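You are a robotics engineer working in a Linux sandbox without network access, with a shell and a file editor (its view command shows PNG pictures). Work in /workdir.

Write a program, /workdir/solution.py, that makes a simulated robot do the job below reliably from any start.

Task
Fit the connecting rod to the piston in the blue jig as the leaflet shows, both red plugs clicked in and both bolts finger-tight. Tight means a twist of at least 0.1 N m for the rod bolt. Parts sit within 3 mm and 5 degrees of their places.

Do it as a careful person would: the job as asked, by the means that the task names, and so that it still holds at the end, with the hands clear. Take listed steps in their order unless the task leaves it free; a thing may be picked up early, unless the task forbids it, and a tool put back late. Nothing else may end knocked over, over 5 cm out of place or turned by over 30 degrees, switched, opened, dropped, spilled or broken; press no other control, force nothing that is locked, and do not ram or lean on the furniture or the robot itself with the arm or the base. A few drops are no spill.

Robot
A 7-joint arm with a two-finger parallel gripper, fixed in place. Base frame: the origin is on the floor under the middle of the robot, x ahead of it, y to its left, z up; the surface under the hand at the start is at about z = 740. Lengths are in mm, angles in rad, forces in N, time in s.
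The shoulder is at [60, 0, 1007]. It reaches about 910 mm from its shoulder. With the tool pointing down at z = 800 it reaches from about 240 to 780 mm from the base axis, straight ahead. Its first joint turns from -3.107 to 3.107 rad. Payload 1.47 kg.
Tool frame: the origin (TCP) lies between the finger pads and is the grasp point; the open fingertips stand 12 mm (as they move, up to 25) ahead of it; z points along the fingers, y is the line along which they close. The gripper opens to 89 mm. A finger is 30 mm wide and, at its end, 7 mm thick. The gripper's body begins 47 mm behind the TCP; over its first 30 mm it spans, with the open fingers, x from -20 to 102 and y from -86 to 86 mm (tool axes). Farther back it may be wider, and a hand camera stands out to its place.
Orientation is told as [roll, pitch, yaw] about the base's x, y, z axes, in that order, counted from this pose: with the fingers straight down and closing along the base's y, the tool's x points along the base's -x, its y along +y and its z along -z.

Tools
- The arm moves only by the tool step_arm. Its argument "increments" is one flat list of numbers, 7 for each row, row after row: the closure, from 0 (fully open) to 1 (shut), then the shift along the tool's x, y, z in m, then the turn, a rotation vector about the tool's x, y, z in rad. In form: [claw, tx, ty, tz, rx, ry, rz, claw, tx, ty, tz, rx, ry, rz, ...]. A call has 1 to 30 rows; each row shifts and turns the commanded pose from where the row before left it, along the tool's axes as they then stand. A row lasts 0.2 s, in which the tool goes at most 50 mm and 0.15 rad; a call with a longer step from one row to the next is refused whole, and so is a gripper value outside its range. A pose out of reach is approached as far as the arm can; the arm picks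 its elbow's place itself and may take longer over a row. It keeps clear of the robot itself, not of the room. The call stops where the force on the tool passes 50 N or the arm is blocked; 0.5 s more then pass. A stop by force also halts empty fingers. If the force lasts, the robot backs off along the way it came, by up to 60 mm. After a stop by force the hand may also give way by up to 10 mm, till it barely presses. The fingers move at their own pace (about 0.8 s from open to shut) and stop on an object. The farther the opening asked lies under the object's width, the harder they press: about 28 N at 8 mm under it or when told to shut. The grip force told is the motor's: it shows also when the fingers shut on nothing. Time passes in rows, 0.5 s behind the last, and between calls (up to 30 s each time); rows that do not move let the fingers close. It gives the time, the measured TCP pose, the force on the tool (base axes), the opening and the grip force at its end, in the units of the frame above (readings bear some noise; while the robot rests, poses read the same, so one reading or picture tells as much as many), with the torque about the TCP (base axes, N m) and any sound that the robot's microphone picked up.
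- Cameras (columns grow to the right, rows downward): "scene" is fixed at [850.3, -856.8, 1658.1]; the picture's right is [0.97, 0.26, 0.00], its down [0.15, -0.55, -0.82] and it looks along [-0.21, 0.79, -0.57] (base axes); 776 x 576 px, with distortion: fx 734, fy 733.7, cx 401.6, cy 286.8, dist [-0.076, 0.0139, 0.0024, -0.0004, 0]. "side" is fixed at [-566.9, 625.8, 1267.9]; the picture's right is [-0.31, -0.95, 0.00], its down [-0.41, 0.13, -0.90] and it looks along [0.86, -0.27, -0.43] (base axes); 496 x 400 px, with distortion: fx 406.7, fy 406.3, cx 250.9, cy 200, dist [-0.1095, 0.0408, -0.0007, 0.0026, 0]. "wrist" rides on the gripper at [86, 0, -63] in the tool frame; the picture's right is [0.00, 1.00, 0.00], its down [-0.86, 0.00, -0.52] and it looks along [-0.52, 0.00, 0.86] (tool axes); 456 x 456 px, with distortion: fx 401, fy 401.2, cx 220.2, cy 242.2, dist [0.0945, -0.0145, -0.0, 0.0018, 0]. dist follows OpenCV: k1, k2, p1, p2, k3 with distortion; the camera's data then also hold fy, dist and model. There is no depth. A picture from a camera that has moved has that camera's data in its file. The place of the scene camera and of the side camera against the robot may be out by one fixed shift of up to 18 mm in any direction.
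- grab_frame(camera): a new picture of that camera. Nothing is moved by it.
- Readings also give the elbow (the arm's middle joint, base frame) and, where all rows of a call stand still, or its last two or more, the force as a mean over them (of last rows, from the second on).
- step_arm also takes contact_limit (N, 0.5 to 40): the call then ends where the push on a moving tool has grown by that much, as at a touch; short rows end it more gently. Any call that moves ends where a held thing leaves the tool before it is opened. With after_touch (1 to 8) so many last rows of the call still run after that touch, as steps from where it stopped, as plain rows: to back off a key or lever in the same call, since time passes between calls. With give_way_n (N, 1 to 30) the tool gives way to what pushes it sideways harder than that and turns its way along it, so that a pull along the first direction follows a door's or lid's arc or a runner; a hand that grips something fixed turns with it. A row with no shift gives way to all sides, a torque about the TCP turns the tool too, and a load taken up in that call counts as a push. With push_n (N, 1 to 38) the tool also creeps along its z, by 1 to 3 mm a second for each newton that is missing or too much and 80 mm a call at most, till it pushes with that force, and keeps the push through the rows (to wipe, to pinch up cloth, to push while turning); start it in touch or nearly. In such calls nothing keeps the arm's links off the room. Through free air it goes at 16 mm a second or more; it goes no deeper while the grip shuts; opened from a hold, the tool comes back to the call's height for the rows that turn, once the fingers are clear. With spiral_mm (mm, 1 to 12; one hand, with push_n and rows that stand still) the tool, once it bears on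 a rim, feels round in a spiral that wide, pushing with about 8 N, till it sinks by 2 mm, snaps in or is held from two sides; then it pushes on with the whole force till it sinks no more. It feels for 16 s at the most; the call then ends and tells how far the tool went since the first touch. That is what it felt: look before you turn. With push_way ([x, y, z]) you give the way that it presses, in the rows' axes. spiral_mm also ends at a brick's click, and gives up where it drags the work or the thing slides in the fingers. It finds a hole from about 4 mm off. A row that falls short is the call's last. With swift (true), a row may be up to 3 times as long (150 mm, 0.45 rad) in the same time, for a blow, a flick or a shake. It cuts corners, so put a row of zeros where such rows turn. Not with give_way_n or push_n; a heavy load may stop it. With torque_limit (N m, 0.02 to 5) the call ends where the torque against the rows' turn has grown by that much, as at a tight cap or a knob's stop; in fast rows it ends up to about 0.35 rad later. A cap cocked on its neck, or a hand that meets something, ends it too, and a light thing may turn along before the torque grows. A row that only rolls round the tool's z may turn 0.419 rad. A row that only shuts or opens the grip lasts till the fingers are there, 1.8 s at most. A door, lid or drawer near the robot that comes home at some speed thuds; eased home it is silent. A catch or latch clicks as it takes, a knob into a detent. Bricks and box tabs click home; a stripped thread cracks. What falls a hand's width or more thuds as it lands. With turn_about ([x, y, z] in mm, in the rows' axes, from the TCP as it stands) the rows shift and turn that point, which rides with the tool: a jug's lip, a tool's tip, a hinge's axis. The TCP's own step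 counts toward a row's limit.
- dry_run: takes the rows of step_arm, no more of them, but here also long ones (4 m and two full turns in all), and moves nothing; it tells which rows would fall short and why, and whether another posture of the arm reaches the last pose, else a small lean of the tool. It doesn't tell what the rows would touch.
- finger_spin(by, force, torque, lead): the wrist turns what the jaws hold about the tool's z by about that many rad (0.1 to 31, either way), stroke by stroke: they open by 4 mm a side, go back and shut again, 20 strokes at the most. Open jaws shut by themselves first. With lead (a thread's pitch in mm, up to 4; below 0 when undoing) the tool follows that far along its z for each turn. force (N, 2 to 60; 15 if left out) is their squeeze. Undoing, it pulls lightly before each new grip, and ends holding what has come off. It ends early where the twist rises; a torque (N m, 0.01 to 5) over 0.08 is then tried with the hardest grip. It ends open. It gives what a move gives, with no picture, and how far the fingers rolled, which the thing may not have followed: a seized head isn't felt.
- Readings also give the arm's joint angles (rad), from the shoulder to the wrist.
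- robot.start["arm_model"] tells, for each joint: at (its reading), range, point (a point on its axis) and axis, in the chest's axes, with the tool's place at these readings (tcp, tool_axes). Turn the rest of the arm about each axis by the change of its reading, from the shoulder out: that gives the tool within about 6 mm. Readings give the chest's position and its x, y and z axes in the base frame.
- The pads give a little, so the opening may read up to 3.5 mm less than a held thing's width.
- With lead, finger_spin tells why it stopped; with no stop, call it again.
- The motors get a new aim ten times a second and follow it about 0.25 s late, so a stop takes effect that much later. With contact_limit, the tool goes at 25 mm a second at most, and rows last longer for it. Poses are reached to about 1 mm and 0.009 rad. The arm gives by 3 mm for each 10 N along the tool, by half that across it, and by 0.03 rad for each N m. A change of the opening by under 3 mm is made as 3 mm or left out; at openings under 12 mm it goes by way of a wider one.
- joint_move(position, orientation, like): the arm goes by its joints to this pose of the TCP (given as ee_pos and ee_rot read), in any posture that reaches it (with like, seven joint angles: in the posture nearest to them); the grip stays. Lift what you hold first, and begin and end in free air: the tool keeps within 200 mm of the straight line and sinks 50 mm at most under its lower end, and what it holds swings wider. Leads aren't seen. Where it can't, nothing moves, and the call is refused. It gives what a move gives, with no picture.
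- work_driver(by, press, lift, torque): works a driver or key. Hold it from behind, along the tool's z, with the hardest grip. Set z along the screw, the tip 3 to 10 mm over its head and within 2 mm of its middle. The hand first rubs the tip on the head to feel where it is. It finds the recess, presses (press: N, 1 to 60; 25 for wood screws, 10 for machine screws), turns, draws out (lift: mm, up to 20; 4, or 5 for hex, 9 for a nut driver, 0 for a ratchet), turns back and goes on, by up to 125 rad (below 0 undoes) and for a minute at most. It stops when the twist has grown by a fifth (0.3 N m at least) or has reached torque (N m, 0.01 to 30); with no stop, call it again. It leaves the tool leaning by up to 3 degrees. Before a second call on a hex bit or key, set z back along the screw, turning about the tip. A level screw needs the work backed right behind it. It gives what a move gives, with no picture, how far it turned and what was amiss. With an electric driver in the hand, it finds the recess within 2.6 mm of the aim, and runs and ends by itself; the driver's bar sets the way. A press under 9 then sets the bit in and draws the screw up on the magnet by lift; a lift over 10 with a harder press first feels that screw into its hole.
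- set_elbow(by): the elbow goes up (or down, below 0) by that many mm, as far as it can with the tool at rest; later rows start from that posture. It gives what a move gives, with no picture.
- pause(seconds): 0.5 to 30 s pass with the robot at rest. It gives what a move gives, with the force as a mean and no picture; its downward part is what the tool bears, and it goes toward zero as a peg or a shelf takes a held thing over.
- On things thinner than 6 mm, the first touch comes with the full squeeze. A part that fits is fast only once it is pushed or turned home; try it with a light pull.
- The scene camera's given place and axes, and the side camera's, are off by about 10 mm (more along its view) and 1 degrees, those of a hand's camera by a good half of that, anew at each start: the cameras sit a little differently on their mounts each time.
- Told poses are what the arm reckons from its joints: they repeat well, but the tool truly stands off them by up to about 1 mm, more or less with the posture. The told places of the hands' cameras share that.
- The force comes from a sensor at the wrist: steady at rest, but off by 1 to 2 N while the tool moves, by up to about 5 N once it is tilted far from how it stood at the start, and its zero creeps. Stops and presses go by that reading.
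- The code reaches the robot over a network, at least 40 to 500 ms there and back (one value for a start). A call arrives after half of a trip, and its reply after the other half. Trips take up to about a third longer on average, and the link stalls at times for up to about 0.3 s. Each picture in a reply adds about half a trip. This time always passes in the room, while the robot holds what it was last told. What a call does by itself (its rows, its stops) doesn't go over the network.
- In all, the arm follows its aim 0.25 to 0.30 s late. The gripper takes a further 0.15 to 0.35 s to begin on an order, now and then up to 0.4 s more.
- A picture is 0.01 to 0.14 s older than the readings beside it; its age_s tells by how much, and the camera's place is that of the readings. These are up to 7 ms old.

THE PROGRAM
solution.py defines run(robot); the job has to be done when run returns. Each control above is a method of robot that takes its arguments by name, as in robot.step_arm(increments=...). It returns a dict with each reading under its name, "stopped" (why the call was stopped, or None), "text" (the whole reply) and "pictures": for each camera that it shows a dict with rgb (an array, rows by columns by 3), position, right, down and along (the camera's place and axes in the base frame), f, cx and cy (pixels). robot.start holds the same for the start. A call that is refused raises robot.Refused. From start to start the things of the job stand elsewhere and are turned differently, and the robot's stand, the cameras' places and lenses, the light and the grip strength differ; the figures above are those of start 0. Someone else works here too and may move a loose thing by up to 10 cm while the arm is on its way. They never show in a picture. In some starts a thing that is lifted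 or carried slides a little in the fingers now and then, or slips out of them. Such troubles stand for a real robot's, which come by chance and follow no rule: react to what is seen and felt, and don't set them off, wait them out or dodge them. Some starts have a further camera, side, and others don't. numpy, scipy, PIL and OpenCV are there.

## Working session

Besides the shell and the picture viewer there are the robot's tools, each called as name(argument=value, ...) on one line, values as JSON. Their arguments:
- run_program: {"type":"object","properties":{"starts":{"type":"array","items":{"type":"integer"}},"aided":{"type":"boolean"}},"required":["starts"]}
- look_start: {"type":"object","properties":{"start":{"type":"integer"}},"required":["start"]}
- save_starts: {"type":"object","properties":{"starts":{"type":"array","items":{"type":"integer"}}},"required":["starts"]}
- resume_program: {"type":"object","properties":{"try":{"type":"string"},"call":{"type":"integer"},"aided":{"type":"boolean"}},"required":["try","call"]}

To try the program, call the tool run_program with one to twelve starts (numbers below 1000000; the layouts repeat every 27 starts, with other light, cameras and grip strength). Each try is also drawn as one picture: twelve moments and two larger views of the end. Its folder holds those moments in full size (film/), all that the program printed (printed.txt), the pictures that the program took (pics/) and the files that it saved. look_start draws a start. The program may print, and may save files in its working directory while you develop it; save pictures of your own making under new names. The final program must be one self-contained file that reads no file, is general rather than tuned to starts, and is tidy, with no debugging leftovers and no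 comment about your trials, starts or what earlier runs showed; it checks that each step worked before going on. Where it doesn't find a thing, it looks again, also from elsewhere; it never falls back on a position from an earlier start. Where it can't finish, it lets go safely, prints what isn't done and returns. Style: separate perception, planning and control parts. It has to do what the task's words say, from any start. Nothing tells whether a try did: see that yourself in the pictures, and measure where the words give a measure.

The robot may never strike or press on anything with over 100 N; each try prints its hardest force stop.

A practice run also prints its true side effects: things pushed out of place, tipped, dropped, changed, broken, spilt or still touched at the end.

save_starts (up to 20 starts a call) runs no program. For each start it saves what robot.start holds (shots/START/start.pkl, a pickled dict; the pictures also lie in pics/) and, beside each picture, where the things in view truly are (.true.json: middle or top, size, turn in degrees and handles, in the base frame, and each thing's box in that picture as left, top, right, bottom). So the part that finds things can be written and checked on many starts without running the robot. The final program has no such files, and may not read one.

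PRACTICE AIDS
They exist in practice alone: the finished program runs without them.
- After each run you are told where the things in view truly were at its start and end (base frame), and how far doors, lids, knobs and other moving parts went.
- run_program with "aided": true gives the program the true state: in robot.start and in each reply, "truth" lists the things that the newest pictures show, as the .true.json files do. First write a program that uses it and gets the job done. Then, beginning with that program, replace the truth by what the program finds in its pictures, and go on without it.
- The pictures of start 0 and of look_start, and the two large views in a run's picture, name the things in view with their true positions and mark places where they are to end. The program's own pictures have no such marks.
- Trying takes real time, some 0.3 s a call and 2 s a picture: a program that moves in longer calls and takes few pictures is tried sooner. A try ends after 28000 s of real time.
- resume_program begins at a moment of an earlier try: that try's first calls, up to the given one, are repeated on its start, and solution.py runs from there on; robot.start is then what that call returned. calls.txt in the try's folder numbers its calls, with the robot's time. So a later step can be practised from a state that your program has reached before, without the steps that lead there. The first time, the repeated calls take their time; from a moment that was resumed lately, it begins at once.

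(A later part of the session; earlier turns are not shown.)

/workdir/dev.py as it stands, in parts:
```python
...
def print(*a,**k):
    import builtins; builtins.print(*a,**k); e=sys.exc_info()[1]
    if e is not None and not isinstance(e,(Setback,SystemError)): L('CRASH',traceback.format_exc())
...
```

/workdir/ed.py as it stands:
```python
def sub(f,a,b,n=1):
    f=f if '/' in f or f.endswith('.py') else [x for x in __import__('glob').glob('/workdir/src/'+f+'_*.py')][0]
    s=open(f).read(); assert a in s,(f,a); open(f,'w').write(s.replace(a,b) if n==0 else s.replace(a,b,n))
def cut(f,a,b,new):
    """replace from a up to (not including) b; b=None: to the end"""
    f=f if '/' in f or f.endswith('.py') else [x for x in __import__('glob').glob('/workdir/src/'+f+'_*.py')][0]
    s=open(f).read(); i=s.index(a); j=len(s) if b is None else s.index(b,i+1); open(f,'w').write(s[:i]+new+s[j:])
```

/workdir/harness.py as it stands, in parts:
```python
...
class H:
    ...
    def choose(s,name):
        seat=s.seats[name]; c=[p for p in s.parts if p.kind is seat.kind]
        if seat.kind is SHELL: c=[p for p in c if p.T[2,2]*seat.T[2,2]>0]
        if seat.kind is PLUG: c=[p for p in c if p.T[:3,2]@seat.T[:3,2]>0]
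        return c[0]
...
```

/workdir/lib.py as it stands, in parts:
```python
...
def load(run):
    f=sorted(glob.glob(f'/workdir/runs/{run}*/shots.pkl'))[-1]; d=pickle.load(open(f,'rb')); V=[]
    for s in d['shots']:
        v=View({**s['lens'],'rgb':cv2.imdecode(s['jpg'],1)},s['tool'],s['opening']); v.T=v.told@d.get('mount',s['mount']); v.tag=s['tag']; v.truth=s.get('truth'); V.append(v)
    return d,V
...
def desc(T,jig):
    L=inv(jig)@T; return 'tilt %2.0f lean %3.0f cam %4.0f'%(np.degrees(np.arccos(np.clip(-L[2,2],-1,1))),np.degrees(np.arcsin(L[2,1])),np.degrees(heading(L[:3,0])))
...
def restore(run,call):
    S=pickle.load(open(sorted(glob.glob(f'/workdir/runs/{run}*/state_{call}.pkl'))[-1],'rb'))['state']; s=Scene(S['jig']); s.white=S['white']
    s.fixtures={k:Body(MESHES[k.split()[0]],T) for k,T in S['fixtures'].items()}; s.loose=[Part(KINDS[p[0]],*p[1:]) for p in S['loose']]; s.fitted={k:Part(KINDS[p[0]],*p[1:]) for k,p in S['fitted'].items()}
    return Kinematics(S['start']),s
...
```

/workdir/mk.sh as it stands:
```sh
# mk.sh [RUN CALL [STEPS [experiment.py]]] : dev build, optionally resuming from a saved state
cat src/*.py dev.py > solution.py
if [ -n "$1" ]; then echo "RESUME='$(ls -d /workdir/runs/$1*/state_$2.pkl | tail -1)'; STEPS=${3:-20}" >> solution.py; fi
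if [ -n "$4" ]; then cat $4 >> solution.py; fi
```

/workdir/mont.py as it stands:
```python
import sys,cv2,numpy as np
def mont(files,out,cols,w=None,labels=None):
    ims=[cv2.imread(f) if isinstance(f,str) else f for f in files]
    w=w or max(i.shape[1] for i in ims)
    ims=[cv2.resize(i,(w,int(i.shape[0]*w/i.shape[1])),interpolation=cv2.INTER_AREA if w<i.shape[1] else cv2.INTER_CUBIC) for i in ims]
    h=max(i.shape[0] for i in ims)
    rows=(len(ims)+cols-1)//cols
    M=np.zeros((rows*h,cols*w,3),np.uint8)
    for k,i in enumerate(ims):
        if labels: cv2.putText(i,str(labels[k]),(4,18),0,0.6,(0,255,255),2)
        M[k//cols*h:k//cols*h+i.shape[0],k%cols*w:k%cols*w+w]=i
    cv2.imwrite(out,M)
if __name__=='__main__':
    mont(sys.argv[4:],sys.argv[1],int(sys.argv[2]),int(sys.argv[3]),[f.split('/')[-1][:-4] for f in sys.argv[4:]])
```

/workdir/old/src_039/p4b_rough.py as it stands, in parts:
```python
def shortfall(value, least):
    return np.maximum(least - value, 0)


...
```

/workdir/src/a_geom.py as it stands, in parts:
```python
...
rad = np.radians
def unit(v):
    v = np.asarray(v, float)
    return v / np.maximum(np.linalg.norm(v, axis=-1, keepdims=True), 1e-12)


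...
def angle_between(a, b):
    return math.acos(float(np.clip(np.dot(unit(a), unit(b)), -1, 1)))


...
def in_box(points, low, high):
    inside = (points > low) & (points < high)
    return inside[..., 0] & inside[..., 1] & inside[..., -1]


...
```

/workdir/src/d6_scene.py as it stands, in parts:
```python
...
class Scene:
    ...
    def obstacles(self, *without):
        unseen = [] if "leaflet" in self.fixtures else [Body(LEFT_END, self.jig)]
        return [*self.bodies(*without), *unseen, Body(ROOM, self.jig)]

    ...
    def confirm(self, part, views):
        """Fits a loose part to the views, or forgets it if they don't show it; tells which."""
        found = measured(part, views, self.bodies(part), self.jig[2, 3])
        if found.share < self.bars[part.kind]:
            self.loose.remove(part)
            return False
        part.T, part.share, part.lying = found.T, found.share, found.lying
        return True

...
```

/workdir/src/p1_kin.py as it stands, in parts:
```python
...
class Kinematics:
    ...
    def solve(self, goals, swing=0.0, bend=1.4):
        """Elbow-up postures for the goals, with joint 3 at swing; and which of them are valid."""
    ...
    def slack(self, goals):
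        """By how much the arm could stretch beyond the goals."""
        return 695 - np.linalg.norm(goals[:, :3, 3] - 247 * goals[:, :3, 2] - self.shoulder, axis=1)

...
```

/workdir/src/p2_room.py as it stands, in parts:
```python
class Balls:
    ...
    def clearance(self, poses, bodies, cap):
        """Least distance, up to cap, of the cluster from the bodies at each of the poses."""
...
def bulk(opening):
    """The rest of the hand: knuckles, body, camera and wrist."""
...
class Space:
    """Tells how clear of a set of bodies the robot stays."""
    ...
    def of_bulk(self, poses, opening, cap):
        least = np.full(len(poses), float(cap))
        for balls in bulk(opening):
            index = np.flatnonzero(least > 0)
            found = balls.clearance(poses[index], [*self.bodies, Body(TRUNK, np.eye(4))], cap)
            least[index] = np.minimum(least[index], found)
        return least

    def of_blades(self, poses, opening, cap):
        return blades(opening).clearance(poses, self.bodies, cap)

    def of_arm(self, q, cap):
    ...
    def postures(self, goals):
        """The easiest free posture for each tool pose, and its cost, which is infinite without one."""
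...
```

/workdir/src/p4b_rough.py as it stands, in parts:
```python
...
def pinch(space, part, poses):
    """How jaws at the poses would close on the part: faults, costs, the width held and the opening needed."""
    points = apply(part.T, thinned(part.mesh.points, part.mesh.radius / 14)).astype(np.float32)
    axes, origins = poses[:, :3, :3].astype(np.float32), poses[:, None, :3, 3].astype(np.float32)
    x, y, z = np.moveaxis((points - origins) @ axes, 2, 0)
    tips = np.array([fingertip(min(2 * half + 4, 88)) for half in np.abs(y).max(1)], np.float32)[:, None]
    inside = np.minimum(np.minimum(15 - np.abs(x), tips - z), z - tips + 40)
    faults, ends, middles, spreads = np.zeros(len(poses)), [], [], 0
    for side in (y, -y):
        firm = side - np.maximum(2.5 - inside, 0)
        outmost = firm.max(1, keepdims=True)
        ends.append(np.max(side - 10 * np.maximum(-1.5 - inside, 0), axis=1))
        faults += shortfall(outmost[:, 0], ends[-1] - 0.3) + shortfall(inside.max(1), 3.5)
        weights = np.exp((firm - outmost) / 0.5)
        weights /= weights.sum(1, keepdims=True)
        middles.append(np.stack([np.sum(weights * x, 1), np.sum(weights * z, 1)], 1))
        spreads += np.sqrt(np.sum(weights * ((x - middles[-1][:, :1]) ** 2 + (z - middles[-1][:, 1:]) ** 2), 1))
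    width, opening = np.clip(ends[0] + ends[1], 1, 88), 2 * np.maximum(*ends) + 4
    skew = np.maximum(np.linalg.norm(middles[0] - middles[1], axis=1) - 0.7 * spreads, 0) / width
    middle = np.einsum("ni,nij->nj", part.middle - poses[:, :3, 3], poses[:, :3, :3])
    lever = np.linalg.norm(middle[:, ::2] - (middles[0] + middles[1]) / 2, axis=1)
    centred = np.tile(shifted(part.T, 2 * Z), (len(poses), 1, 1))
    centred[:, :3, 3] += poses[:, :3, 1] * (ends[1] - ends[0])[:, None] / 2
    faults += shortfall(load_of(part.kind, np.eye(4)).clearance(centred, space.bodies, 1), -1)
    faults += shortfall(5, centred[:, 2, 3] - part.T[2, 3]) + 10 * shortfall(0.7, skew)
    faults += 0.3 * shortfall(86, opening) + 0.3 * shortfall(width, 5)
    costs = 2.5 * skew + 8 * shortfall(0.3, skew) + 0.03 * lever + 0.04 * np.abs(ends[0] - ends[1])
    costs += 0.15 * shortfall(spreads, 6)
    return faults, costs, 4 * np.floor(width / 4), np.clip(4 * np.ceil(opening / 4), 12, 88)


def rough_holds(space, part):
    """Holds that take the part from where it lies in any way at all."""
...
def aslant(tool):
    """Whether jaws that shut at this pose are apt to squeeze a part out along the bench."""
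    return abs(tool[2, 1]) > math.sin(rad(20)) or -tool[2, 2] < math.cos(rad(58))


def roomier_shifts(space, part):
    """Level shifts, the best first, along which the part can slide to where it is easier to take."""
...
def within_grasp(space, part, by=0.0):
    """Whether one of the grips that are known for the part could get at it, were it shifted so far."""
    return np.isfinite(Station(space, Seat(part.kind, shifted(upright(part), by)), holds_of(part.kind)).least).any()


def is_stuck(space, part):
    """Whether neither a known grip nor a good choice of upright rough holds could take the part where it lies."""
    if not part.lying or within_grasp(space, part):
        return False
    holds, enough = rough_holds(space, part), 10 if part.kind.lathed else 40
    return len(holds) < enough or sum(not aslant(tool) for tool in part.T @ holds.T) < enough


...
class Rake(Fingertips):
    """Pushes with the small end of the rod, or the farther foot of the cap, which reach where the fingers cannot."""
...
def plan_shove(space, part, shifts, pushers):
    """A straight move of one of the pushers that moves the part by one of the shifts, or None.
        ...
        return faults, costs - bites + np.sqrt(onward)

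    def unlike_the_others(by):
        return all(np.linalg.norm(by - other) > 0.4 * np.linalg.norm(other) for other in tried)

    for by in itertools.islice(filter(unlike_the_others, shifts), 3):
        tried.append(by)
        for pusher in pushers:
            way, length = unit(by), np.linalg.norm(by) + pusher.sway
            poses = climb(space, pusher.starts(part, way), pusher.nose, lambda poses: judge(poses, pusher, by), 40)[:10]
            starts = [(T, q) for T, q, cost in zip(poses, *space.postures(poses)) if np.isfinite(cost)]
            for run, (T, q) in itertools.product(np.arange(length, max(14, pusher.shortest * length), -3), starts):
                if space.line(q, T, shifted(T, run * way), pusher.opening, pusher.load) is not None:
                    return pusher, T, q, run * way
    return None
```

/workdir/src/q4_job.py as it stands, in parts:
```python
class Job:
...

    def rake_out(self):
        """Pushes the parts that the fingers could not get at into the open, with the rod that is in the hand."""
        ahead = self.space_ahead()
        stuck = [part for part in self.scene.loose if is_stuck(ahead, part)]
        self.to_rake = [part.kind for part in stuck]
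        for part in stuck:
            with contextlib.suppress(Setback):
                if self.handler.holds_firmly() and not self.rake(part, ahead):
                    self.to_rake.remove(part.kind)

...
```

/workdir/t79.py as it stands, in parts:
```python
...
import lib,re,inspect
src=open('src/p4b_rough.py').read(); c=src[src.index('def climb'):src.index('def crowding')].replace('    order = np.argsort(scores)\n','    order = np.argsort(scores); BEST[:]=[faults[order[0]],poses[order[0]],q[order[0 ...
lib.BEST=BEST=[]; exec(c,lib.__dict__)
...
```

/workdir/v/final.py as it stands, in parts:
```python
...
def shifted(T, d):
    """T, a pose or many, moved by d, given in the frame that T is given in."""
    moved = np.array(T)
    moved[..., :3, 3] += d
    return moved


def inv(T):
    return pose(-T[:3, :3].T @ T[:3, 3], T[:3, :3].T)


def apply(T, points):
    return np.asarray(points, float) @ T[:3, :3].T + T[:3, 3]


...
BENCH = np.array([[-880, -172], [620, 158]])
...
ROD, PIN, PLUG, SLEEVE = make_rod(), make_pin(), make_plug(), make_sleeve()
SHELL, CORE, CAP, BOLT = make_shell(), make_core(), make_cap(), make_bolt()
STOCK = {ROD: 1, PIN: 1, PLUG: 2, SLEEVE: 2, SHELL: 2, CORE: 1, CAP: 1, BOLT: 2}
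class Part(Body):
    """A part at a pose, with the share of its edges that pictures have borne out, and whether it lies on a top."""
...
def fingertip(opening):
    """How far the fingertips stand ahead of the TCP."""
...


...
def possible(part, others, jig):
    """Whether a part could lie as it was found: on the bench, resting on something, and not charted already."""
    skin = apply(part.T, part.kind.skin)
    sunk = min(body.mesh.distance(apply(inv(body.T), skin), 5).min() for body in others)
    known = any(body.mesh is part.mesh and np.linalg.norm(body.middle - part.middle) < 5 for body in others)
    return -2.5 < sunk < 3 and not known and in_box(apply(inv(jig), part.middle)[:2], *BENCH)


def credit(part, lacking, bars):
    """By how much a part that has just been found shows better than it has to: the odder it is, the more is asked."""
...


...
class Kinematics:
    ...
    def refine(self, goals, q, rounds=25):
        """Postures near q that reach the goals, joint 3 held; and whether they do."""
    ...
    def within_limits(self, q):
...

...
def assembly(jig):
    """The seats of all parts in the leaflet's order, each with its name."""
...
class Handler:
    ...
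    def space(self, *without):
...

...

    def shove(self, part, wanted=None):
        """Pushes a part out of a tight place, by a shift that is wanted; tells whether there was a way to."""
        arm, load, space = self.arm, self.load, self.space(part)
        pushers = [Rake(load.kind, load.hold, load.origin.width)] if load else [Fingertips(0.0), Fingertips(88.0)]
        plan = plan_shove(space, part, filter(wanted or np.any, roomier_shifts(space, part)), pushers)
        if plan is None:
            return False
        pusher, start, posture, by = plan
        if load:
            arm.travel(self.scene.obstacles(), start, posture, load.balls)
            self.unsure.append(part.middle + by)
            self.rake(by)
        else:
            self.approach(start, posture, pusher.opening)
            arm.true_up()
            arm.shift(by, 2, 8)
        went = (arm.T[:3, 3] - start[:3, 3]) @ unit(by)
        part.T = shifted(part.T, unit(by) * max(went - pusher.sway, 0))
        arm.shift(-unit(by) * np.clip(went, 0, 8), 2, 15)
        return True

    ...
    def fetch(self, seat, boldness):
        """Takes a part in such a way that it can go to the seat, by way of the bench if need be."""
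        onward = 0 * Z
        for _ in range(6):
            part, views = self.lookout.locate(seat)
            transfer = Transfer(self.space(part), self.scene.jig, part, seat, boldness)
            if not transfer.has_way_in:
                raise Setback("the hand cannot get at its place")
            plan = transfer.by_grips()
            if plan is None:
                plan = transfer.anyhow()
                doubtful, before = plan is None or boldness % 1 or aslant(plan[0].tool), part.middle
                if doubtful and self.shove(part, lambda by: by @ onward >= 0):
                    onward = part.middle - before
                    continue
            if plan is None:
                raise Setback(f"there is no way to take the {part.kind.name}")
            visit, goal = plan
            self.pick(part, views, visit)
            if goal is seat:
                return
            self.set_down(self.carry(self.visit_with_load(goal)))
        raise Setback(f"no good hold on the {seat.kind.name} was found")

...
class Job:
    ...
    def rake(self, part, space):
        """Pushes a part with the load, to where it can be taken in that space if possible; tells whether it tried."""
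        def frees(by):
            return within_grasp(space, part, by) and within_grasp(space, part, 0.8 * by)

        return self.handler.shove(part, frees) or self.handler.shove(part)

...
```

```bash
cd /workdir; export OMP_NUM_THREADS=1 OPENBLAS_NUM_THREADS=1; cat > e1.py <<'E'
from ed import *
P='src/p4b_rough.py'
def s(a,b):
    t=open(P).read(); assert t.count(a)==1,a; open(P,'w').write(t.replace(a,b))
s("faults, ends, middles, spreads = np.zeros(len(poses)), [], [], 0","faults, ends, middles, spreads, shallow = np.zeros(len(poses)), [], [], 0, 0")
s("""        weights = np.exp((firm - outmost) / 0.5)
""","""        shallow += shortfall(np.max(inside - 3 * np.abs(outmost - side), axis=1), 6)
        weights = np.exp((firm - outmost) / 0.5)
""")
s("costs += 0.15 * shortfall(spreads, 6)","costs += 0.15 * shortfall(spreads, 6) + 0.3 * shallow")
E
python e1.py; cat > t81.py <<'E'
from lib import *
kin,s=restore('073_start154',417); J=s.jig; Ji=inv(J)
part=min(s.loose,key=lambda p:np.linalg.norm(apply(Ji,p.middle)-[-43,151,8]))
T0=part.T
for d in sys.argv[1:]:
    part.T=shifted(T0,J[:3,:2]@np.array(d.split(','),float)); sp=Space(kin,s.obstacles(part)); t=time.time()
    H=rough_holds(sp,part); print(apply(Ji,part.middle).round(1),len(H),'%.0fs'%(time.time()-t))
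    if len(H):
      for i in np.argsort(H.cost)[:3]:
        T=part.T@H.T[i]; top=apply(inv(T),part.middle+8*Z)
        print('  ',desc(T,J),'cost %.2f w %.0f'%(H.cost[i],H.width[i]),'top in tool',top.round(1),'tip %.1f'%fingertip(12),[round(float(x[0]),1) for x in (sp.of_blades(T[None],float(H.width[i]+4),9),*(b.clearance(T[None],sp.bodies,9) for b in bulk(20.)))])
E
python t81.py 0,0.7 -3,4.4 -16,7; grep -n "sleeve" runs/073_start154/printed.txt | head; cat runs/073_start154/log.txt | sed -n 116,123p
```

```text
[-43.4 151.8   8.1] 24 18s
   tilt 22 lean  -3 cam -118 cost 2.42 w 16 top in tool [-12.9   1.   20.6] tip 24.9 [0.7, 4.7, 3.4, 9.0, 9.0]
   tilt 21 lean  -3 cam -119 cost 2.42 w 16 top in tool [-13.    1.2  20.6] tip 24.9 [0.9, 4.7, 2.7, 9.0, 9.0]
   tilt 21 lean  -2 cam -119 cost 2.43 w 16 top in tool [-13.4   0.9  20.2] tip 24.9 [1.0, 4.4, 2.9, 9.0, 9.0]
[-46.4 155.5   8.1] 0 20s
[-59.4 158.1   8.1] 24 20s
   tilt 22 lean  -4 cam  -94 cost 2.71 w 16 top in tool [-13.3  -1.7  21.5] tip 24.9 [1.1, 9.0, 3.3, 6.5, 9.0]
   tilt 22 lean  -5 cam  -91 cost 2.71 w 16 top in tool [-12.8  -0.3  21.9] tip 24.9 [1.3, 9.0, 2.7, 6.1, 9.0]
   tilt 22 lean  -4 cam  -94 cost 2.77 w 16 top in tool [-13.4  -0.4  21.9] tip 24.9 [1.2, 9.0, 4.1, 6.7, 9.0]
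2:rear sleeve: the jaws did not close on the sleeve as they should
3:front sleeve: there is no way to take the sleeve
4:front sleeve: there is no way to take the sleeve
5:front sleeve: there is no way to take the sleeve
6:front sleeve: there is no way to take the sleeve
7:front sleeve: there is no way to take the sleeve
  confirm True sleeve [-44.2 151.8   8.2] lying 0.62 by 1.0 mm 0.1 deg [c428 p94]
  plan None 2s
  ROUGH ('[-53.5 134.1  32.2] tilt 21 lean -4 cam -115', 'w 16.0 op 20', 'STAGE [140. -97.   8.]') 31s
  route LJJL 2s
  true_up 0.8 0.004 -> 0.6 0.004
  left [-54.5 134.   76.7] F[-0.2  0.1 -1.1] op 20.0  [c446 p96]
  !!! the jaws did not close on the sleeve as they should [c446 p96]
== rear sleeve 0.5 [c446 p96] clock 1090 real 2029 cpu 762
```

```bash
cd /workdir; export OMP_NUM_THREADS=1 OPENBLAS_NUM_THREADS=1; cat src/p1_kin.py | sed -n 1,93p | grep -n "def slack" -A16; cat >> t81.py <<'E'
        q,ok=kin.solve(T[None]); print('      slack',kin.slack(T[None]),'q',q[0].round(2),'arm',sp.of_arm(q,30),'shoulder',apply(Ji,kin.shoulder).round())
E
python t81.py 0,0.7 -30,0; sed -n '/^class Router/,$p' src/p3_route.py | head -5
```

```text
76:    def slack(self, goals):
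77-        """By how much the arm could stretch beyond the goals."""
78-        return 695 - np.linalg.norm(goals[:, :3, 3] - 247 * goals[:, :3, 2] - self.shoulder, axis=1)
79-
80-    def in_reach(self, goals):
81-        return self.slack(goals) > -30
82-
83-    @staticmethod
84-    def strain(q):
85-        """A cost for postures that are near a limit, stretched, folded or at the wrist's dead point."""
86-        def over(value, limit):
87-            return np.maximum(value - limit, 0)
88-
89-        _, _, swing, elbow, roll, bend, twirl = q.T
90-        return (0.4 * np.abs(swing) + 2 * over(elbow, 2.55) + 2 * over(0.95, elbow) + 0.4 * over(np.abs(roll), 1.2)
91-                + 3 * over(0.45, np.abs(bend)) + 0.3 * (bend < 0) + 1.5 * over(np.abs(twirl), 2.1))
92-
[-43.4 151.8   8.1] 24 21s
   tilt 22 lean  -3 cam -118 cost 2.42 w 16 top in tool [-12.9   1.   20.6] tip 24.9 [0.7, 4.7, 3.4, 9.0, 9.0]
      slack [174.8] q [-0.41  0.58  0.    2.   -0.43  0.22 -2.65] arm [15.55] shoulder [-290. -425.  268.]
   tilt 21 lean  -3 cam -119 cost 2.42 w 16 top in tool [-13.    1.2  20.6] tip 24.9 [0.9, 4.7, 2.7, 9.0, 9.0]
      slack [171.59] q [-0.41  0.58  0.    1.99 -0.35  0.23 -2.71] arm [15.2] shoulder [-290. -425.  268.]
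   tilt 21 lean  -2 cam -119 cost 2.43 w 16 top in tool [-13.4   0.9  20.2] tip 24.9 [1.0, 4.4, 2.9, 9.0, 9.0]
      slack [171.4] q [-0.41  0.58  0.    1.99 -0.33  0.23 -2.73] arm [14.98] shoulder [-290. -425.  268.]
[-73.4 151.1   8.1] 50 19s
   tilt 22 lean   0 cam  -94 cost 0.48 w 16 top in tool [-7.2 -0.8 18.5] tip 24.9 [1.7, 9.0, 5.3, 9.0, 9.0]
      slack [178.96] q [-0.35  0.56  0.    2.01  0.48  0.23  2.4 ] arm [24.85] shoulder [-290. -425.  268.]
   tilt 21 lean   0 cam  -93 cost 0.48 w 16 top in tool [-7.2 -0.2 18.5] tip 24.9 [1.9, 9.0, 4.4, 8.1, 9.0]
      slack [176.22] q [-0.36  0.57  0.    2.    0.46  0.24  2.4 ] arm [23.13] shoulder [-290. -425.  268.]
   tilt 22 lean   0 cam  -96 cost 0.50 w 16 top in tool [-7.6  0.5 18.5] tip 24.9 [1.5, 9.0, 5.9, 9.0, 9.0]
      slack [181.12] q [-0.35  0.56  0.    2.02  0.45  0.21  2.47] arm [26.1] shoulder [-290. -425.  268.]
class Router:
    """Finds ways between postures: by straight moves out of a tight place, by the joints through free air."""

    AIR = 11.0
    EFFORT = np.array([1.0, 1.0, 0.6, 0.8, 0.5, 0.6, 0.25])
```

```bash
cd /workdir; export OMP_NUM_THREADS=1 OPENBLAS_NUM_THREADS=1; cat > e1.py <<'E'
from ed import *
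P='src/p4b_rough.py'
def s(a,b):
    t=open(P).read(); assert t.count(a)==1,a; open(P,'w').write(t.replace(a,b))
s("""    holds, enough = rough_holds(space, part), 10 if part.kind.lathed else 40
    return len(holds) < enough or sum(not aslant(tool) for tool in part.T @ holds.T) < enough
""","""    holds, (enough, dearest) = rough_holds(space, part), (10, 2.0) if part.kind.lathed else (40, np.inf)
    return len(holds) < enough or sum(not aslant(tool) for tool in part.T @ holds.T[holds.cost < dearest]) < enough
""")
s("""    def unlike_the_others(by):
        return all(np.linalg.norm(by - other) > 0.4 * np.linalg.norm(other) for other in tried)

    for by in itertools.islice(filter(unlike_the_others, shifts), 3):
""","""    def worth_trying(by):
        return all(angle_between(by, other) > rad(20) or by @ by < 0.5 * other @ other for other in tried)

    for by in itertools.islice(filter(worth_trying, shifts), 6):
""")
sub('q3','''    def shove(self, part, wanted=None):
        """Pushes a part out of a tight place, by a shift that is wanted; tells whether there was a way to."""
''','''    def shove(self, part, choose):
        """Pushes a part out of a tight place, by one of the shifts chosen; tells whether there was a way to."""
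''')
sub('q3',"filter(wanted or np.any, roomier_shifts(space, part))","choose(roomier_shifts(space, part))")
sub('q3',"self.shove(part, lambda by: by @ onward >= 0)","self.shove(part, lambda shifts: [by for by in shifts if by @ onward >= 0])")
sub('q4',"return self.handler.shove(part, frees) or self.handler.shove(part)","return self.handler.shove(part, lambda shifts: itertools.chain(filter(frees, shifts[:14]), shifts))")
sub('d5',"in_box(apply(inv(jig), part.middle)[:2], *BENCH)","in_box(apply(inv(jig), part.middle)[:2], BENCH[0], BENCH[1] + 3)")
sub('d6',"if found.share < self.bars[part.kind]:","if credit(found, STOCK, self.bars) < 0:")
E
python e1.py; grep -n "def angle_between" -A3 src/a_geom.py; grep -n "^STOCK" src/*.py; sed -n '/^def measured/,/^$/p' src/d*.py; cat > t82.py <<'E'
from lib import *
import lib
hold=pickle.load(open('v/rodhold.pkl','rb'))
run,call,x,y=sys.argv[1],int(sys.argv[2]),*map(float,sys.argv[3:5])
kin,s=restore(run,call); J=s.jig; Ji=inv(J)
part=min(s.loose,key=lambda p:np.linalg.norm(apply(Ji,p.middle)-[x,y,8])); rod=[p for p in s.loose if p.kind is ROD][0]; s.loose.remove(rod)
built=[Part(t.kind,t.T) for t in assembly(J).values() if t.kind is not BOLT]
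ahead=Space(kin,[*s.obstacles(*s.loose),*built]); sp=Space(kin,s.obstacles(part))
t=time.time(); print('stuck',is_stuck(ahead,part),time.time()-t)
def frees(by): return within_grasp(ahead,part,by) and within_grasp(ahead,part,.8*by)
c=lib.climb
def climb2(*a):
    t=time.time(); r=c(*a); print('  climb',len(r),'%.0fs'%(time.time()-t),flush=True); return r
lib.climb=climb2
def tell(it):
    for b in it: print('  ',(b@J[:3,:2]).round(),end=''); yield b
sh=roomier_shifts(sp,part); print([(b@J[:3,:2]).round().tolist() for b in sh])
r=plan_shove(sp,part,tell(itertools.chain(filter(frees,sh[:14]),sh)),[Rake(ROD,hold,24.)])
print(r and (desc(r[1],J),apply(Ji@r[1],r[0].nose).round(),(r[3]@J[:3,:2]).round()),time.time()-t)
if r: part.T=shifted(part.T,r[3]-7*unit(r[3])); print('then stuck',is_stuck(ahead,part))
E
(python t82.py 073_start153 91 8 113 > v/o1.txt 2>&1 &  python t82.py 073_start154 92 -43 151 > v/o2.txt 2>&1; wait); cat v/o1.txt v/o2.txt | cut -c1-600
```

```text
90:def angle_between(a, b):
91-    return math.acos(float(np.clip(np.dot(unit(a), unit(b)), -1, 1)))
92-
93-
src/c_models.py:228:STOCK = {ROD: 1, PIN: 1, PLUG: 2, SLEEVE: 2, SHELL: 2, CORE: 1, CAP: 1, BOLT: 2}
def measured(part, views, others, bench, reaches=(8, 5, 3, 2)):
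    """The part as the views show it: lying on a top, unless they clearly speak against that."""
    free = best_fit(part.kind, [part.T], views, others, LOOSE, reaches)
    starts = [T for T in (laid_down(start, bench, rad(20), 4.5) for start in (free, part)) if T is not None]
    if not starts:
        return free
    lying = best_fit(part.kind, starts, views, others, ON_TOP, (5, 3, 2))
    lying.lying = True
    return lying if lying.share > 0.86 * free.share - 0.04 * (part.kind is SLEEVE) else free

stuck True 18.829360008239746
[[-90.0, -0.0], [-87.0, 23.0], [-55.0, -0.0], [-121.0, 32.0], [-53.0, 14.0], [55.0, 0.0], [-87.0, -23.0], [-48.0, 27.0], [30.0, 0.0], [53.0, -14.0], [-53.0, -14.0], [29.0, -8.0], [29.0, 8.0], [15.0, 0.0], [26.0, -15.0], [14.0, -4.0], [13.0, 8.0], [8.0, -13.0], [11.0, 11.0], [-29.0, -8.0], [14.0, 4.0], [13.0, -7.0]]
   [-90.  -0.]  climb 0 28s
   [-87.  23.]   [-55.  -0.]  climb 5 28s
   [-121.   32.]   [-90.  -0.]   [-87.  23.]   [-55.  -0.]   [-121.   32.]   [-53.  14.]   [55.  0.]  climb 0 29s
   [-87. -23.]   [-48.  27.]  climb 1 29s
   [30.  0.]  climb 42 28s
('tilt 21 lean   1 cam  166', array([-22., 117.,  21.]), array([34.,  0.])) 173.38445591926575
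  climb 0 21s
then stuck True
stuck True 17.163174152374268
[[-64.0, -64.0], [-48.0, -27.0], [-53.0, -14.0], [-39.0, -39.0], [-26.0, -15.0], [-29.0, -8.0], [-55.0, 0.0], [-21.0, -21.0], [87.0, -23.0], [-30.0, 0.0], [-90.0, 0.0], [-125.0, 0.0], [78.0, -45.0], [-14.0, -4.0], [90.0, -0.0], [-13.0, -7.0], [-11.0, -11.0], [-4.0, -14.0], [-8.0, -13.0], [121.0, -33.0], [-0.0, -15.0]]
   [-64. -64.]  climb 0 29s
   [-48. -27.]  climb 0 27s
   [-53. -14.]   [-39. -39.]   [-26. -15.]  climb 0 28s
   [-29.  -8.]   [-55.   0.]  climb 50 27s
('tilt 20 lean -16 cam    1', array([-14., 143.,  23.]), array([-62.,   0.])) 139.11772274971008
then stuck False
```

```bash
cd /workdir; export OMP_NUM_THREADS=1 OPENBLAS_NUM_THREADS=1; cat > e1.py <<'E'
P='src/p4b_rough.py'
def s(a,b):
    t=open(P).read(); assert t.count(a)==1,a; open(P,'w').write(t.replace(a,b))
s("""            way, length = unit(by), np.linalg.norm(by) + pusher.sway
""","""            way, length = unit(by), np.linalg.norm(by)
            runs = np.arange(length + pusher.sway, max(14, pusher.shortest * length - 2), -3)
""")
s("itertools.product(np.arange(length, max(14, pusher.shortest * length), -3), starts)","itertools.product(runs, starts)")
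E
python e1.py; sed -i 's/^built=/if len(sys.argv)>5: part.T=shifted(part.T,J[:3,0]*float(sys.argv[5]))\nbuilt=/' t82.py
(python t82.py 073_start153 91 8 113 > v/o1.txt 2>&1 &  python t82.py 073_start153 91 8 113 27 > v/o2.txt 2>&1; wait); cat v/o1.txt v/o2.txt | cut -c1-600
```

```text
stuck True 23.336304664611816
[[-90.0, -0.0], [-87.0, 23.0], [-55.0, -0.0], [-121.0, 32.0], [-53.0, 14.0], [55.0, 0.0], [-87.0, -23.0], [-48.0, 27.0], [30.0, 0.0], [53.0, -14.0], [-53.0, -14.0], [29.0, -8.0], [29.0, 8.0], [15.0, 0.0], [26.0, -15.0], [14.0, -4.0], [13.0, 8.0], [8.0, -13.0], [11.0, 11.0], [-29.0, -8.0], [14.0, 4.0], [13.0, -7.0]]
   [-90.  -0.]  climb 0 27s
   [-87.  23.]   [-55.  -0.]  climb 5 29s
   [-121.   32.]   [-90.  -0.]   [-87.  23.]   [-55.  -0.]   [-121.   32.]   [-53.  14.]   [55.  0.]  climb 0 31s
   [-87. -23.]   [-48.  27.]  climb 1 29s
   [30.  0.]  climb 42 28s
('tilt 21 lean   1 cam  166', array([-22., 117.,  21.]), array([34.,  0.])) 179.26495695114136
  climb 0 21s
then stuck True
stuck True 21.15786385536194
[[-125.0, -0.0], [-90.0, -0.0], [-121.0, 32.0], [15.0, 0.0], [14.0, -4.0], [14.0, 4.0], [13.0, -7.0], [11.0, -11.0], [13.0, 8.0], [8.0, -13.0], [21.0, -21.0], [4.0, -14.0]]
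   [-125.   -0.]  climb 0 27s
   [-90.  -0.]   [-125.   -0.]   [-90.  -0.]   [-121.   32.]   [15.  0.]  climb 50 31s
('tilt 12 lean   6 cam  175', array([  5., 114.,  22.]), array([22.,  0.])) 90.11917901039124
  climb 0 21s
then stuck True
```

```bash
cd /workdir; export OMP_NUM_THREADS=1 OPENBLAS_NUM_THREADS=1; cat > t83.py <<'E'
from lib import *
import lib
hold=pickle.load(open('v/rodhold.pkl','rb'))
kin,s=restore('073_start153',91); J=s.jig; Ji=inv(J)
part=min(s.loose,key=lambda p:np.linalg.norm(apply(Ji,p.middle)-[8,113,8])); rod=[p for p in s.loose if p.kind is ROD][0]; s.loose.remove(rod)
sp=Space(kin,s.obstacles(part)); pu=Rake(ROD,hold,24.); print({k:apply(Ji,b.T[:3,3]).round() for k,b in s.fixtures.items()},apply(Ji,kin.shoulder).round())
c=lib.climb
def climb2(*a):
    r=c(*a); print('climb',len(r))
    for T,q,cost in list(zip(r,*sp.postures(r)))[:3]:
        P=np.array([shifted(T,k*by) for k in np.linspace(0,1.1,12)]); Q,ok=kin.refine(P,np.tile(q,(12,1)))
        print(desc(T,J),apply(Ji@T,pu.nose).round(),'cost',cost,'q',q.round(2),'\n  bulk',sp.of_bulk(P,24.,9).round(1),'\n  blades',sp.of_blades(P,24.,9).round(1),'\n  arm',sp.of_arm(Q,9).round(1),'\n  load',pu.load.clearance(P,sp.bodies,9).round(1),'\n  ok',ok*1,kin.within_limits(Q)*1)
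    return r
lib.climb=climb2
for a in sys.argv[1:]:
    by=J[:3,:2]@np.array(a.split(','),float); r=plan_shove(sp,part,[by],[pu]); print(a,r and (r[3]@J[:3,:2]).round())
E
(python t83.py -55,0 > v/o1.txt 2>&1 &  python t83.py -35,-3 > v/o2.txt 2>&1; wait); cat v/o1.txt v/o2.txt | cut -c1-300
```

```text
{'stand': array([135.,  58.,   0.]), 'wide board': array([-212.,    9.,   -0.]), 'narrow board': array([269.,   1.,  -0.]), 'leaflet': array([-562.,    1.,    1.])} [ 253. -544.  268.]
climb 13
tilt 18 lean  14 cam  -67 [ 39. 111.  23.] cost 0.9473806874013946 q [0.97 0.68 0.   1.36 0.34 0.98 2.73] 
  bulk [5.7 5.8 5.8 5.8 5.8 5.8 5.8 5.8 4.6 4.6 4.6 4.6] 
  blades [4.7 9.  9.  9.  9.  9.  9.  7.8 6.3 5.4 5.4 5.4] 
  arm [9. 9. 9. 9. 9. 9. 9. 9. 9. 9. 9. 9.] 
  load [ 2.9  2.9  2.9  2.9  2.9  2.9  2.9  2.9  2.9  1.2 -2.  -6.2] 
  ok [1 1 1 1 1 1 1 1 1 1 1 1] [1 1 1 1 1 1 1 1 0 0 0 0]
tilt 19 lean  14 cam  -68 [ 37. 115.  24.] cost 0.9518449109192952 q [0.97 0.68 0.   1.36 0.35 0.96 2.73] 
  bulk [5.6 5.6 5.6 5.6 5.6 5.6 5.6 5.6 5.6 5.6 5.6 5.6] 
  blades [5.4 9.  9.  9.  9.  9.  9.  9.  8.2 7.7 7.7 7.7] 
  arm [9. 9. 9. 9. 9. 9. 9. 9. 9. 9. 9. 9.] 
  load [ 3.7  3.7  3.7  3.7  3.7  3.7  3.7  3.7  3.7  2.2 -3.1 -6.5] 
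  ok [1 1 1 1 1 1 1 1 1 1 1 1] [1 1 1 1 1 1 1 1 0 0 0 0]
tilt 19 lean  14 cam  -70 [ 38. 113.  23.] cost 0.8956593572952265 q [ 1.44  0.79 -0.7   1.36  0.88  1.13  2.51] 
  bulk [3.4 6.9 8.8 8.8 8.8 8.8 8.8 6.2 4.4 4.2 4.2 4.2] 
  blades [3.2 8.5 9.  9.  9.  9.  9.  8.2 6.4 5.2 5.2 5.2] 
  arm [9. 9. 9. 9. 9. 9. 9. 9. 9. 9. 9. 9.] 
  load [ 2.9  2.9  2.9  2.9  2.9  2.9  2.9  2.9  2.9  1.2 -2.3 -6.2] 
  ok [1 1 1 1 1 1 1 1 1 1 1 1] [1 1 1 1 1 1 1 1 1 1 1 1]
-55,0 [-50.  -0.]
{'stand': array([135.,  58.,   0.]), 'wide board': array([-212.,    9.,   -0.]), 'narrow board': array([269.,   1.,  -0.]), 'leaflet': array([-562.,    1.,    1.])} [ 253. -544.  268.]
climb 50
tilt 18 lean  13 cam  -68 [ 38. 113.  23.] cost 0.8940112569006486 q [ 1.44  0.8  -0.7   1.34  0.85  1.13  2.51] 
  bulk [6.5 8.5 8.8 9.  9.  9.  9.  9.  9.  6.5 4.1 2.3] 
  blades [6.1 9.  9.  9.  9.  9.  9.  9.  9.  8.  5.8 4.3] 
  arm [9. 9. 9. 9. 9. 9. 9. 9. 9. 9. 9. 9.] 
  load [2.6 2.6 2.6 2.6 2.6 2.6 2.6 2.6 2.6 2.6 2.6 2.6] 
  ok [1 1 1 1 1 1 1 1 1 1 1 1] [1 1 1 1 1 1 1 1 1 1 1 1]
tilt 18 lean  12 cam  -66 [ 38. 113.  23.] cost 0.8611151744333139 q [ 1.44  0.8  -0.7   1.33  0.85  1.14  2.49] 
  bulk [7.  7.2 7.4 7.6 7.8 8.  8.3 8.5 8.5 5.9 3.7 2.1] 
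  blades [7.5 9.  9.  9.  9.  9.  9.  9.  9.  7.6 5.6 4.1] 
  arm [9. 9. 9. 9. 9. 9. 9. 9. 9. 9. 9. 9.] 
  load [2.9 2.9 2.9 2.9 2.9 2.9 2.9 2.9 2.9 2.9 2.9 2.9] 
  ok [1 1 1 1 1 1 1 1 1 1 1 1] [1 1 1 1 1 1 1 1 1 1 1 1]
tilt 18 lean  13 cam  -67 [ 38. 113.  23.] cost 0.8888015798697406 q [ 1.44  0.79 -0.7   1.34  0.85  1.13  2.51] 
  bulk [7.1 8.7 9.  9.  9.  9.  9.  9.  8.8 6.1 3.8 2.1] 
  blades [6.8 9.  9.  9.  9.  9.  9.  9.  9.  7.7 5.7 4.1] 
  arm [9. 9. 9. 9. 9. 9. 9. 9. 9. 9. 9. 9.] 
  load [2.8 2.8 2.8 2.8 2.8 2.8 2.8 2.8 2.8 2.8 2.8 2.8] 
  ok [1 1 1 1 1 1 1 1 1 1 1 1] [1 1 1 1 1 1 1 1 1 1 1 1]
-35,-3 [-36.  -3.]
```

```bash
cd /workdir; export OMP_NUM_THREADS=1 OPENBLAS_NUM_THREADS=1; cat > e1.py <<'E'
from ed import *
P='src/p4b_rough.py'
def s(a,b):
    t=open(P).read(); assert t.count(a)==1,a; open(P,'w').write(t.replace(a,b))
s("""            starts = [(T, q) for T, q, cost in zip(poses, *space.postures(poses)) if np.isfinite(cost)]
""","""            starts = [*with_postures(poses, 0 * by), *with_postures(poses, 0.8 * by)] if len(poses) else []
""")
s("""    def worth_trying(by):
""","""    def with_postures(poses, by):
        there, costs = space.postures(shifted(poses, by))
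        q, reached = space.kinematics.refine(poses, there)
        return itertools.compress(zip(poses, q), reached & np.isfinite(costs) & space.kinematics.within_limits(q))

    def worth_trying(by):
""")
cut('q4','        def frees(by):','    def rake_out','''        def freeing_first(shifts):
            freeing = [by for by in shifts[:14] if all(within_grasp(space, part, share * by) for share in (1, 0.8))]
            return [*freeing, *(0.6 * by for by in freeing), *shifts]

        return self.handler.shove(part, freeing_first)

''')
E
python e1.py; sed -n '/    def rake(/,/def rake_out/p' src/q4_job.py; sed -i 's/itertools.chain(filter(frees,sh\[:14\]),sh)/[*(fr:=list(filter(frees,sh[:14]))),*(.6*b for b in fr),*sh]/' t82.py
(python t82.py 073_start153 91 8 113 > v/o1.txt 2>&1 &  python t82.py 073_start153 91 8 113 -28 > v/o2.txt 2>&1; wait); cat v/o1.txt v/o2.txt | cut -c1-400
```

```text
    def rake(self, part, space):
        """Pushes a part with the load, to where it can be taken in that space if possible; tells whether it tried."""
        def freeing_first(shifts):
            freeing = [by for by in shifts[:14] if all(within_grasp(space, part, share * by) for share in (1, 0.8))]
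            return [*freeing, *(0.6 * by for by in freeing), *shifts]

        return self.handler.shove(part, freeing_first)

    def rake_out(self):
stuck True 21.340160846710205
[[-90.0, -0.0], [-87.0, 23.0], [-55.0, -0.0], [-121.0, 32.0], [-53.0, 14.0], [55.0, 0.0], [-87.0, -23.0], [-48.0, 27.0], [30.0, 0.0], [53.0, -14.0], [-53.0, -14.0], [29.0, -8.0], [29.0, 8.0], [15.0, 0.0], [26.0, -15.0], [14.0, -4.0], [13.0, 8.0], [8.0, -13.0], [11.0, 11.0], [-29.0, -8.0], [14.0, 4.0], [13.0, -7.0]]
   [-90.  -0.]  climb 0 25s
   [-87.  23.]   [-55.  -0.]  climb 5 25s
('tilt 18 lean  13 cam  -68', array([ 38., 113.,  23.]), array([-50.,  -0.])) 82.33757948875427
then stuck False
stuck True 18.90090584754944
[[-87.0, -23.0], [-90.0, -0.0], [-87.0, 23.0], [-55.0, -0.0], [-53.0, 14.0], [-30.0, -0.0], [-53.0, -14.0], [-29.0, -8.0], [-29.0, 8.0], [-48.0, 27.0], [-26.0, 15.0], [-14.0, 4.0], [-13.0, 7.0], [-21.0, 21.0], [-15.0, -0.0], [-15.0, 26.0], [-11.0, 11.0], [-14.0, -4.0], [-26.0, -15.0], [-11.0, -11.0], [87.0, 23.0], [-8.0, 13.0]]
   [-87. -23.]  climb 50 23s
   [-90.  -0.]   [-87.  23.]  climb 50 21s
   [-55.  -0.]  climb 50 23s
   [-53.  14.]   [-30.  -0.]  climb 50 24s
('tilt 20 lean   4 cam  176', array([  9., 114.,  21.]), array([-28.,  -0.])) 124.14813256263733
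then stuck False
```

```bash
cd /workdir; cat src/*.py > v/final.py; python chk.py v/final.py; awk 'length>120{print FILENAME": "FNR}' src/*.py; sh mk.sh; rm -rf old/src_074; cp -r src old/src_074
```

```text
used once: ['__len__', '__getitem__']
dups []
```

run_program(starts=[157,158,159,160])

```text
start 157: the program ran to its end; ended at 1371 s after 665 calls; force stops 0; side effects: none; picture: runs/074_start157/film.png
truly, at the start (base frame, mm): connecting rod middle [468.0, 140.0, 831.0], turned -47.0 degrees; rod bearing cap middle [664.0, -96.0, 757.0], turned -116.0 degrees; bare piston middle [407.0, 280.0, 790.0], turned -45.0 degrees; gudgeon pin middle [426.0, 443.0, 753.0], turned 94.0 degrees; bearing shell middle [443.0, 22.0, 753.0], turned 43.0 degrees; bearing shell middle [720.0, 6.0, 753.0], turned -74.0 degrees; yellow transit core middle [660.0, 183.0, 776.0], turned 0.0 degrees; dowel sleeve middle [354.0, 523.0, 748.0], turned -104.0 degrees; dowel sleeve middle [126.0, 364.0, 748.0], turned 86.0 degrees; red pin plug middle [243.0, 402.0, 767.0], turned 128.0 degrees; red pin plug middle [550.0, 16.0, 767.0], turned 135.0 degrees; rod bolt middle [245.0, 471.0, 755.0], turned 72.0 degrees; rod bolt middle [303.0, 175.0, 747.0], turned -4.0 degrees; orange rod stand middle [476.0, 146.0, 816.0], turned -47.0 degrees; wide parts board middle [255.0, 418.0, 759.0], turned -45.0 degrees
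truly, at the end (base frame, mm): connecting rod middle [407.0, 280.0, 859.0], turned -45.0 degrees; rod bearing cap middle [407.0, 280.0, 953.0], turned -45.0 degrees; bare piston middle [407.0, 280.0, 790.0], turned -46.0 degrees; gudgeon pin middle [407.0, 280.0, 801.0], turned -45.0 degrees; bearing shell middle [407.0, 279.0, 923.0], turned 136.0 degrees; bearing shell middle [407.0, 280.0, 949.0], turned -44.0 degrees; yellow transit core middle [407.0, 280.0, 935.0], turned 136.0 degrees; dowel sleeve middle [432.0, 306.0, 937.0], turned 3.0 degrees; red pin plug middle [381.0, 306.0, 801.0], turned -134.0 degrees; red pin plug middle [433.0, 253.0, 801.0], turned 44.0 degrees; rod bolt middle [433.0, 306.0, 947.0], turned 126.0 degrees; rod bolt middle [381.0, 254.0, 947.0], turned 88.0 degrees; orange rod stand middle [475.0, 146.0, 816.0], turned -47.0 degrees; wide parts board middle [254.0, 417.0, 759.0], turned -45.0 degrees
All parts are fitted.

start 158: the program ran to its end; ended at 1303 s after 652 calls; force stops 0; side effects: none; picture: runs/074_start158/film.png
truly, at the start (base frame, mm): connecting rod middle [296.0, -497.0, 831.0], turned -122.0 degrees; rod bearing cap middle [149.0, -731.0, 757.0], turned 37.0 degrees; bare piston middle [421.0, -407.0, 790.0], turned -135.0 degrees; gudgeon pin middle [442.0, -240.0, 761.0], turned -77.0 degrees; bearing shell middle [113.0, -764.0, 753.0], turned -128.0 degrees; bearing shell middle [195.0, -704.0, 753.0], turned -135.0 degrees; yellow transit core middle [408.0, -584.0, 768.0], turned -132.0 degrees; dowel sleeve middle [558.0, -195.0, 756.0], turned -92.0 degrees; dowel sleeve middle [622.0, -314.0, 756.0], turned -115.0 degrees; red pin plug middle [543.0, -274.0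, 767.0], turned 41.0 degrees; red pin plug middle [156.0, -556.0, 767.0], turned 39.0 degrees; rod bolt middle [528.0, -393.0, 747.0], turned -165.0 degrees; rod bolt middle [539.0, -347.0, 755.0], turned 109.0 degrees; orange rod stand middle [305.0, -502.0, 816.0], turned -122.0 degrees; narrow parts board middle [218.0, -620.0, 753.0], turned -134.0 degrees; wide parts board middle [560.0, -285.0, 759.0], turned -132.0 degrees
truly, at the end (base frame, mm): connecting rod middle [421.0, -407.0, 859.0], turned -136.0 degrees; rod bearing cap middle [421.0, -408.0, 953.0], turned 45.0 degrees; bare piston middle [421.0, -408.0, 790.0], turned -135.0 degrees; gudgeon pin middle [421.0, -407.0, 801.0], turned -135.0 degrees; bearing shell middle [422.0, -409.0, 948.0], turned -135.0 degrees; yellow transit core middle [421.0, -408.0, 935.0], turned 44.0 degrees; dowel sleeve middle [447.0, -433.0, 937.0], turned -123.0 degrees; dowel sleeve middle [396.0, -381.0, 937.0], turned -75.0 degrees; red pin plug middle [447.0, -382.0, 801.0], turned 136.0 degrees; red pin plug middle [395.0, -434.0, 801.0], turned -45.0 degrees; rod bolt middle [396.0, -381.0, 947.0], turned 83.0 degrees; rod bolt middle [447.0, -433.0, 947.0], turned 8.0 degrees; orange rod stand middle [305.0, -502.0, 816.0], turned -122.0 degrees; wide parts board middle [560.0, -285.0, 759.0], turned -132.0 degrees
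All parts are fitted.

start 159: the program ran to its end; ended at 1237 s after 523 calls; force stops 0; side effects: none; picture: runs/074_start159/film.png
truly, at the start (base frame, mm): connecting rod middle [645.0, 33.0, 831.0], turned -38.0 degrees; rod bearing cap middle [769.0, -184.0, 757.0], turned -58.0 degrees; bare piston middle [549.0, 139.0, 790.0], turned -45.0 degrees; gudgeon pin middle [602.0, 260.0, 753.0], turned -91.0 degrees; bearing shell middle [842.0, -213.0, 753.0], turned -145.0 degrees; bearing shell middle [915.0, -66.0, 753.0], turned -36.0 degrees; yellow transit core middle [530.0, -8.0, 768.0], turned -118.0 degrees; dowel sleeve middle [488.0, 226.0, 748.0], turned -85.0 degrees; dowel sleeve middle [392.0, 70.0, 748.0], turned 133.0 degrees; red pin plug middle [371.0, 261.0, 767.0], turned 125.0 degrees; red pin plug middle [662.0, -148.0, 767.0], turned 131.0 degrees; rod bolt middle [571.0, 324.0, 747.0], turned 32.0 degrees; rod bolt middle [537.0, 243.0, 747.0], turned 125.0 degrees; wide parts board middle [384.0, 277.0, 759.0], turned -48.0 degrees
truly, at the end (base frame, mm): 
rod: it is needed once more, to rake the shell out
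rod: it is needed once more, to rake the bolt out
rod: it is needed once more, to rake the shell out
rod: the rod slipped out
rod: the rod did not come up
rod: the hand met something on its way to the rod
rod: the hand met something on its way to the rod
Not done: rod, pin, right plug, left plug, rear sleeve, front sleeve, lower shell, core, upper shell, cap, rear bolt, front bolt.

start 160: the program ran to its end; ended at 1665 s after 825 calls; force stops 0; side effects: none; picture: runs/074_start160/film.png
truly, at the start (base frame, mm): connecting rod middle [361.0, 393.0, 831.0], turned -43.0 degrees; rod bearing cap middle [682.0, 225.0, 757.0], turned 80.0 degrees; bare piston middle [266.0, 492.0, 790.0], turned -45.0 degrees; gudgeon pin middle [190.0, 396.0, 753.0], turned -71.0 degrees; bearing shell middle [621.0, 189.0, 753.0], turned 42.0 degrees; bearing shell middle [575.0, 267.0, 753.0], turned -40.0 degrees; yellow transit core middle [515.0, 165.0, 768.0], turned -100.0 degrees; dowel sleeve middle [67.0, 753.0, 748.0], turned -138.0 degrees; dowel sleeve middle [399.0, 525.0, 748.0], turned -14.0 degrees; red pin plug middle [135.0, 613.0, 767.0], turned 122.0 degrees; red pin plug middle [404.0, 248.0, 767.0], turned 130.0 degrees; rod bolt middle [84.0, 659.0, 755.0], turned -32.0 degrees; orange rod stand middle [368.0, 400.0, 816.0], turned -43.0 degrees; narrow parts board middle [467.0, 312.0, 753.0], turned -43.0 degrees
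truly, at the end (base frame, mm): connecting rod middle [266.0, 492.0, 859.0], turned -44.0 degrees; rod bearing cap middle [266.0, 492.0, 953.0], turned 136.0 degrees; bare piston middle [266.0, 492.0, 790.0], turned -44.0 degrees; gudgeon pin middle [266.0, 493.0, 801.0], turned 136.0 degrees; bearing shell middle [267.0, 491.0, 923.0], turned 136.0 degrees; bearing shell middle [267.0, 492.0, 949.0], turned -44.0 degrees; yellow transit core middle [267.0, 492.0, 935.0], turned -44.0 degrees; red pin plug middle [240.0, 518.0, 801.0], turned 45.0 degrees; red pin plug middle [293.0, 466.0, 801.0], turned 46.0 degrees; rod bolt middle [292.0, 518.0, 947.0], turned 71.0 degrees; rod bolt middle [241.0, 466.0, 947.0], turned 176.0 degrees; orange rod stand middle [368.0, 400.0, 816.0], turned -43.0 degrees; narrow parts board middle [467.0, 312.0, 753.0], turned -43.0 degrees
rod: the rod did not come up
rod: the rod did not come up
All parts are fitted.
```

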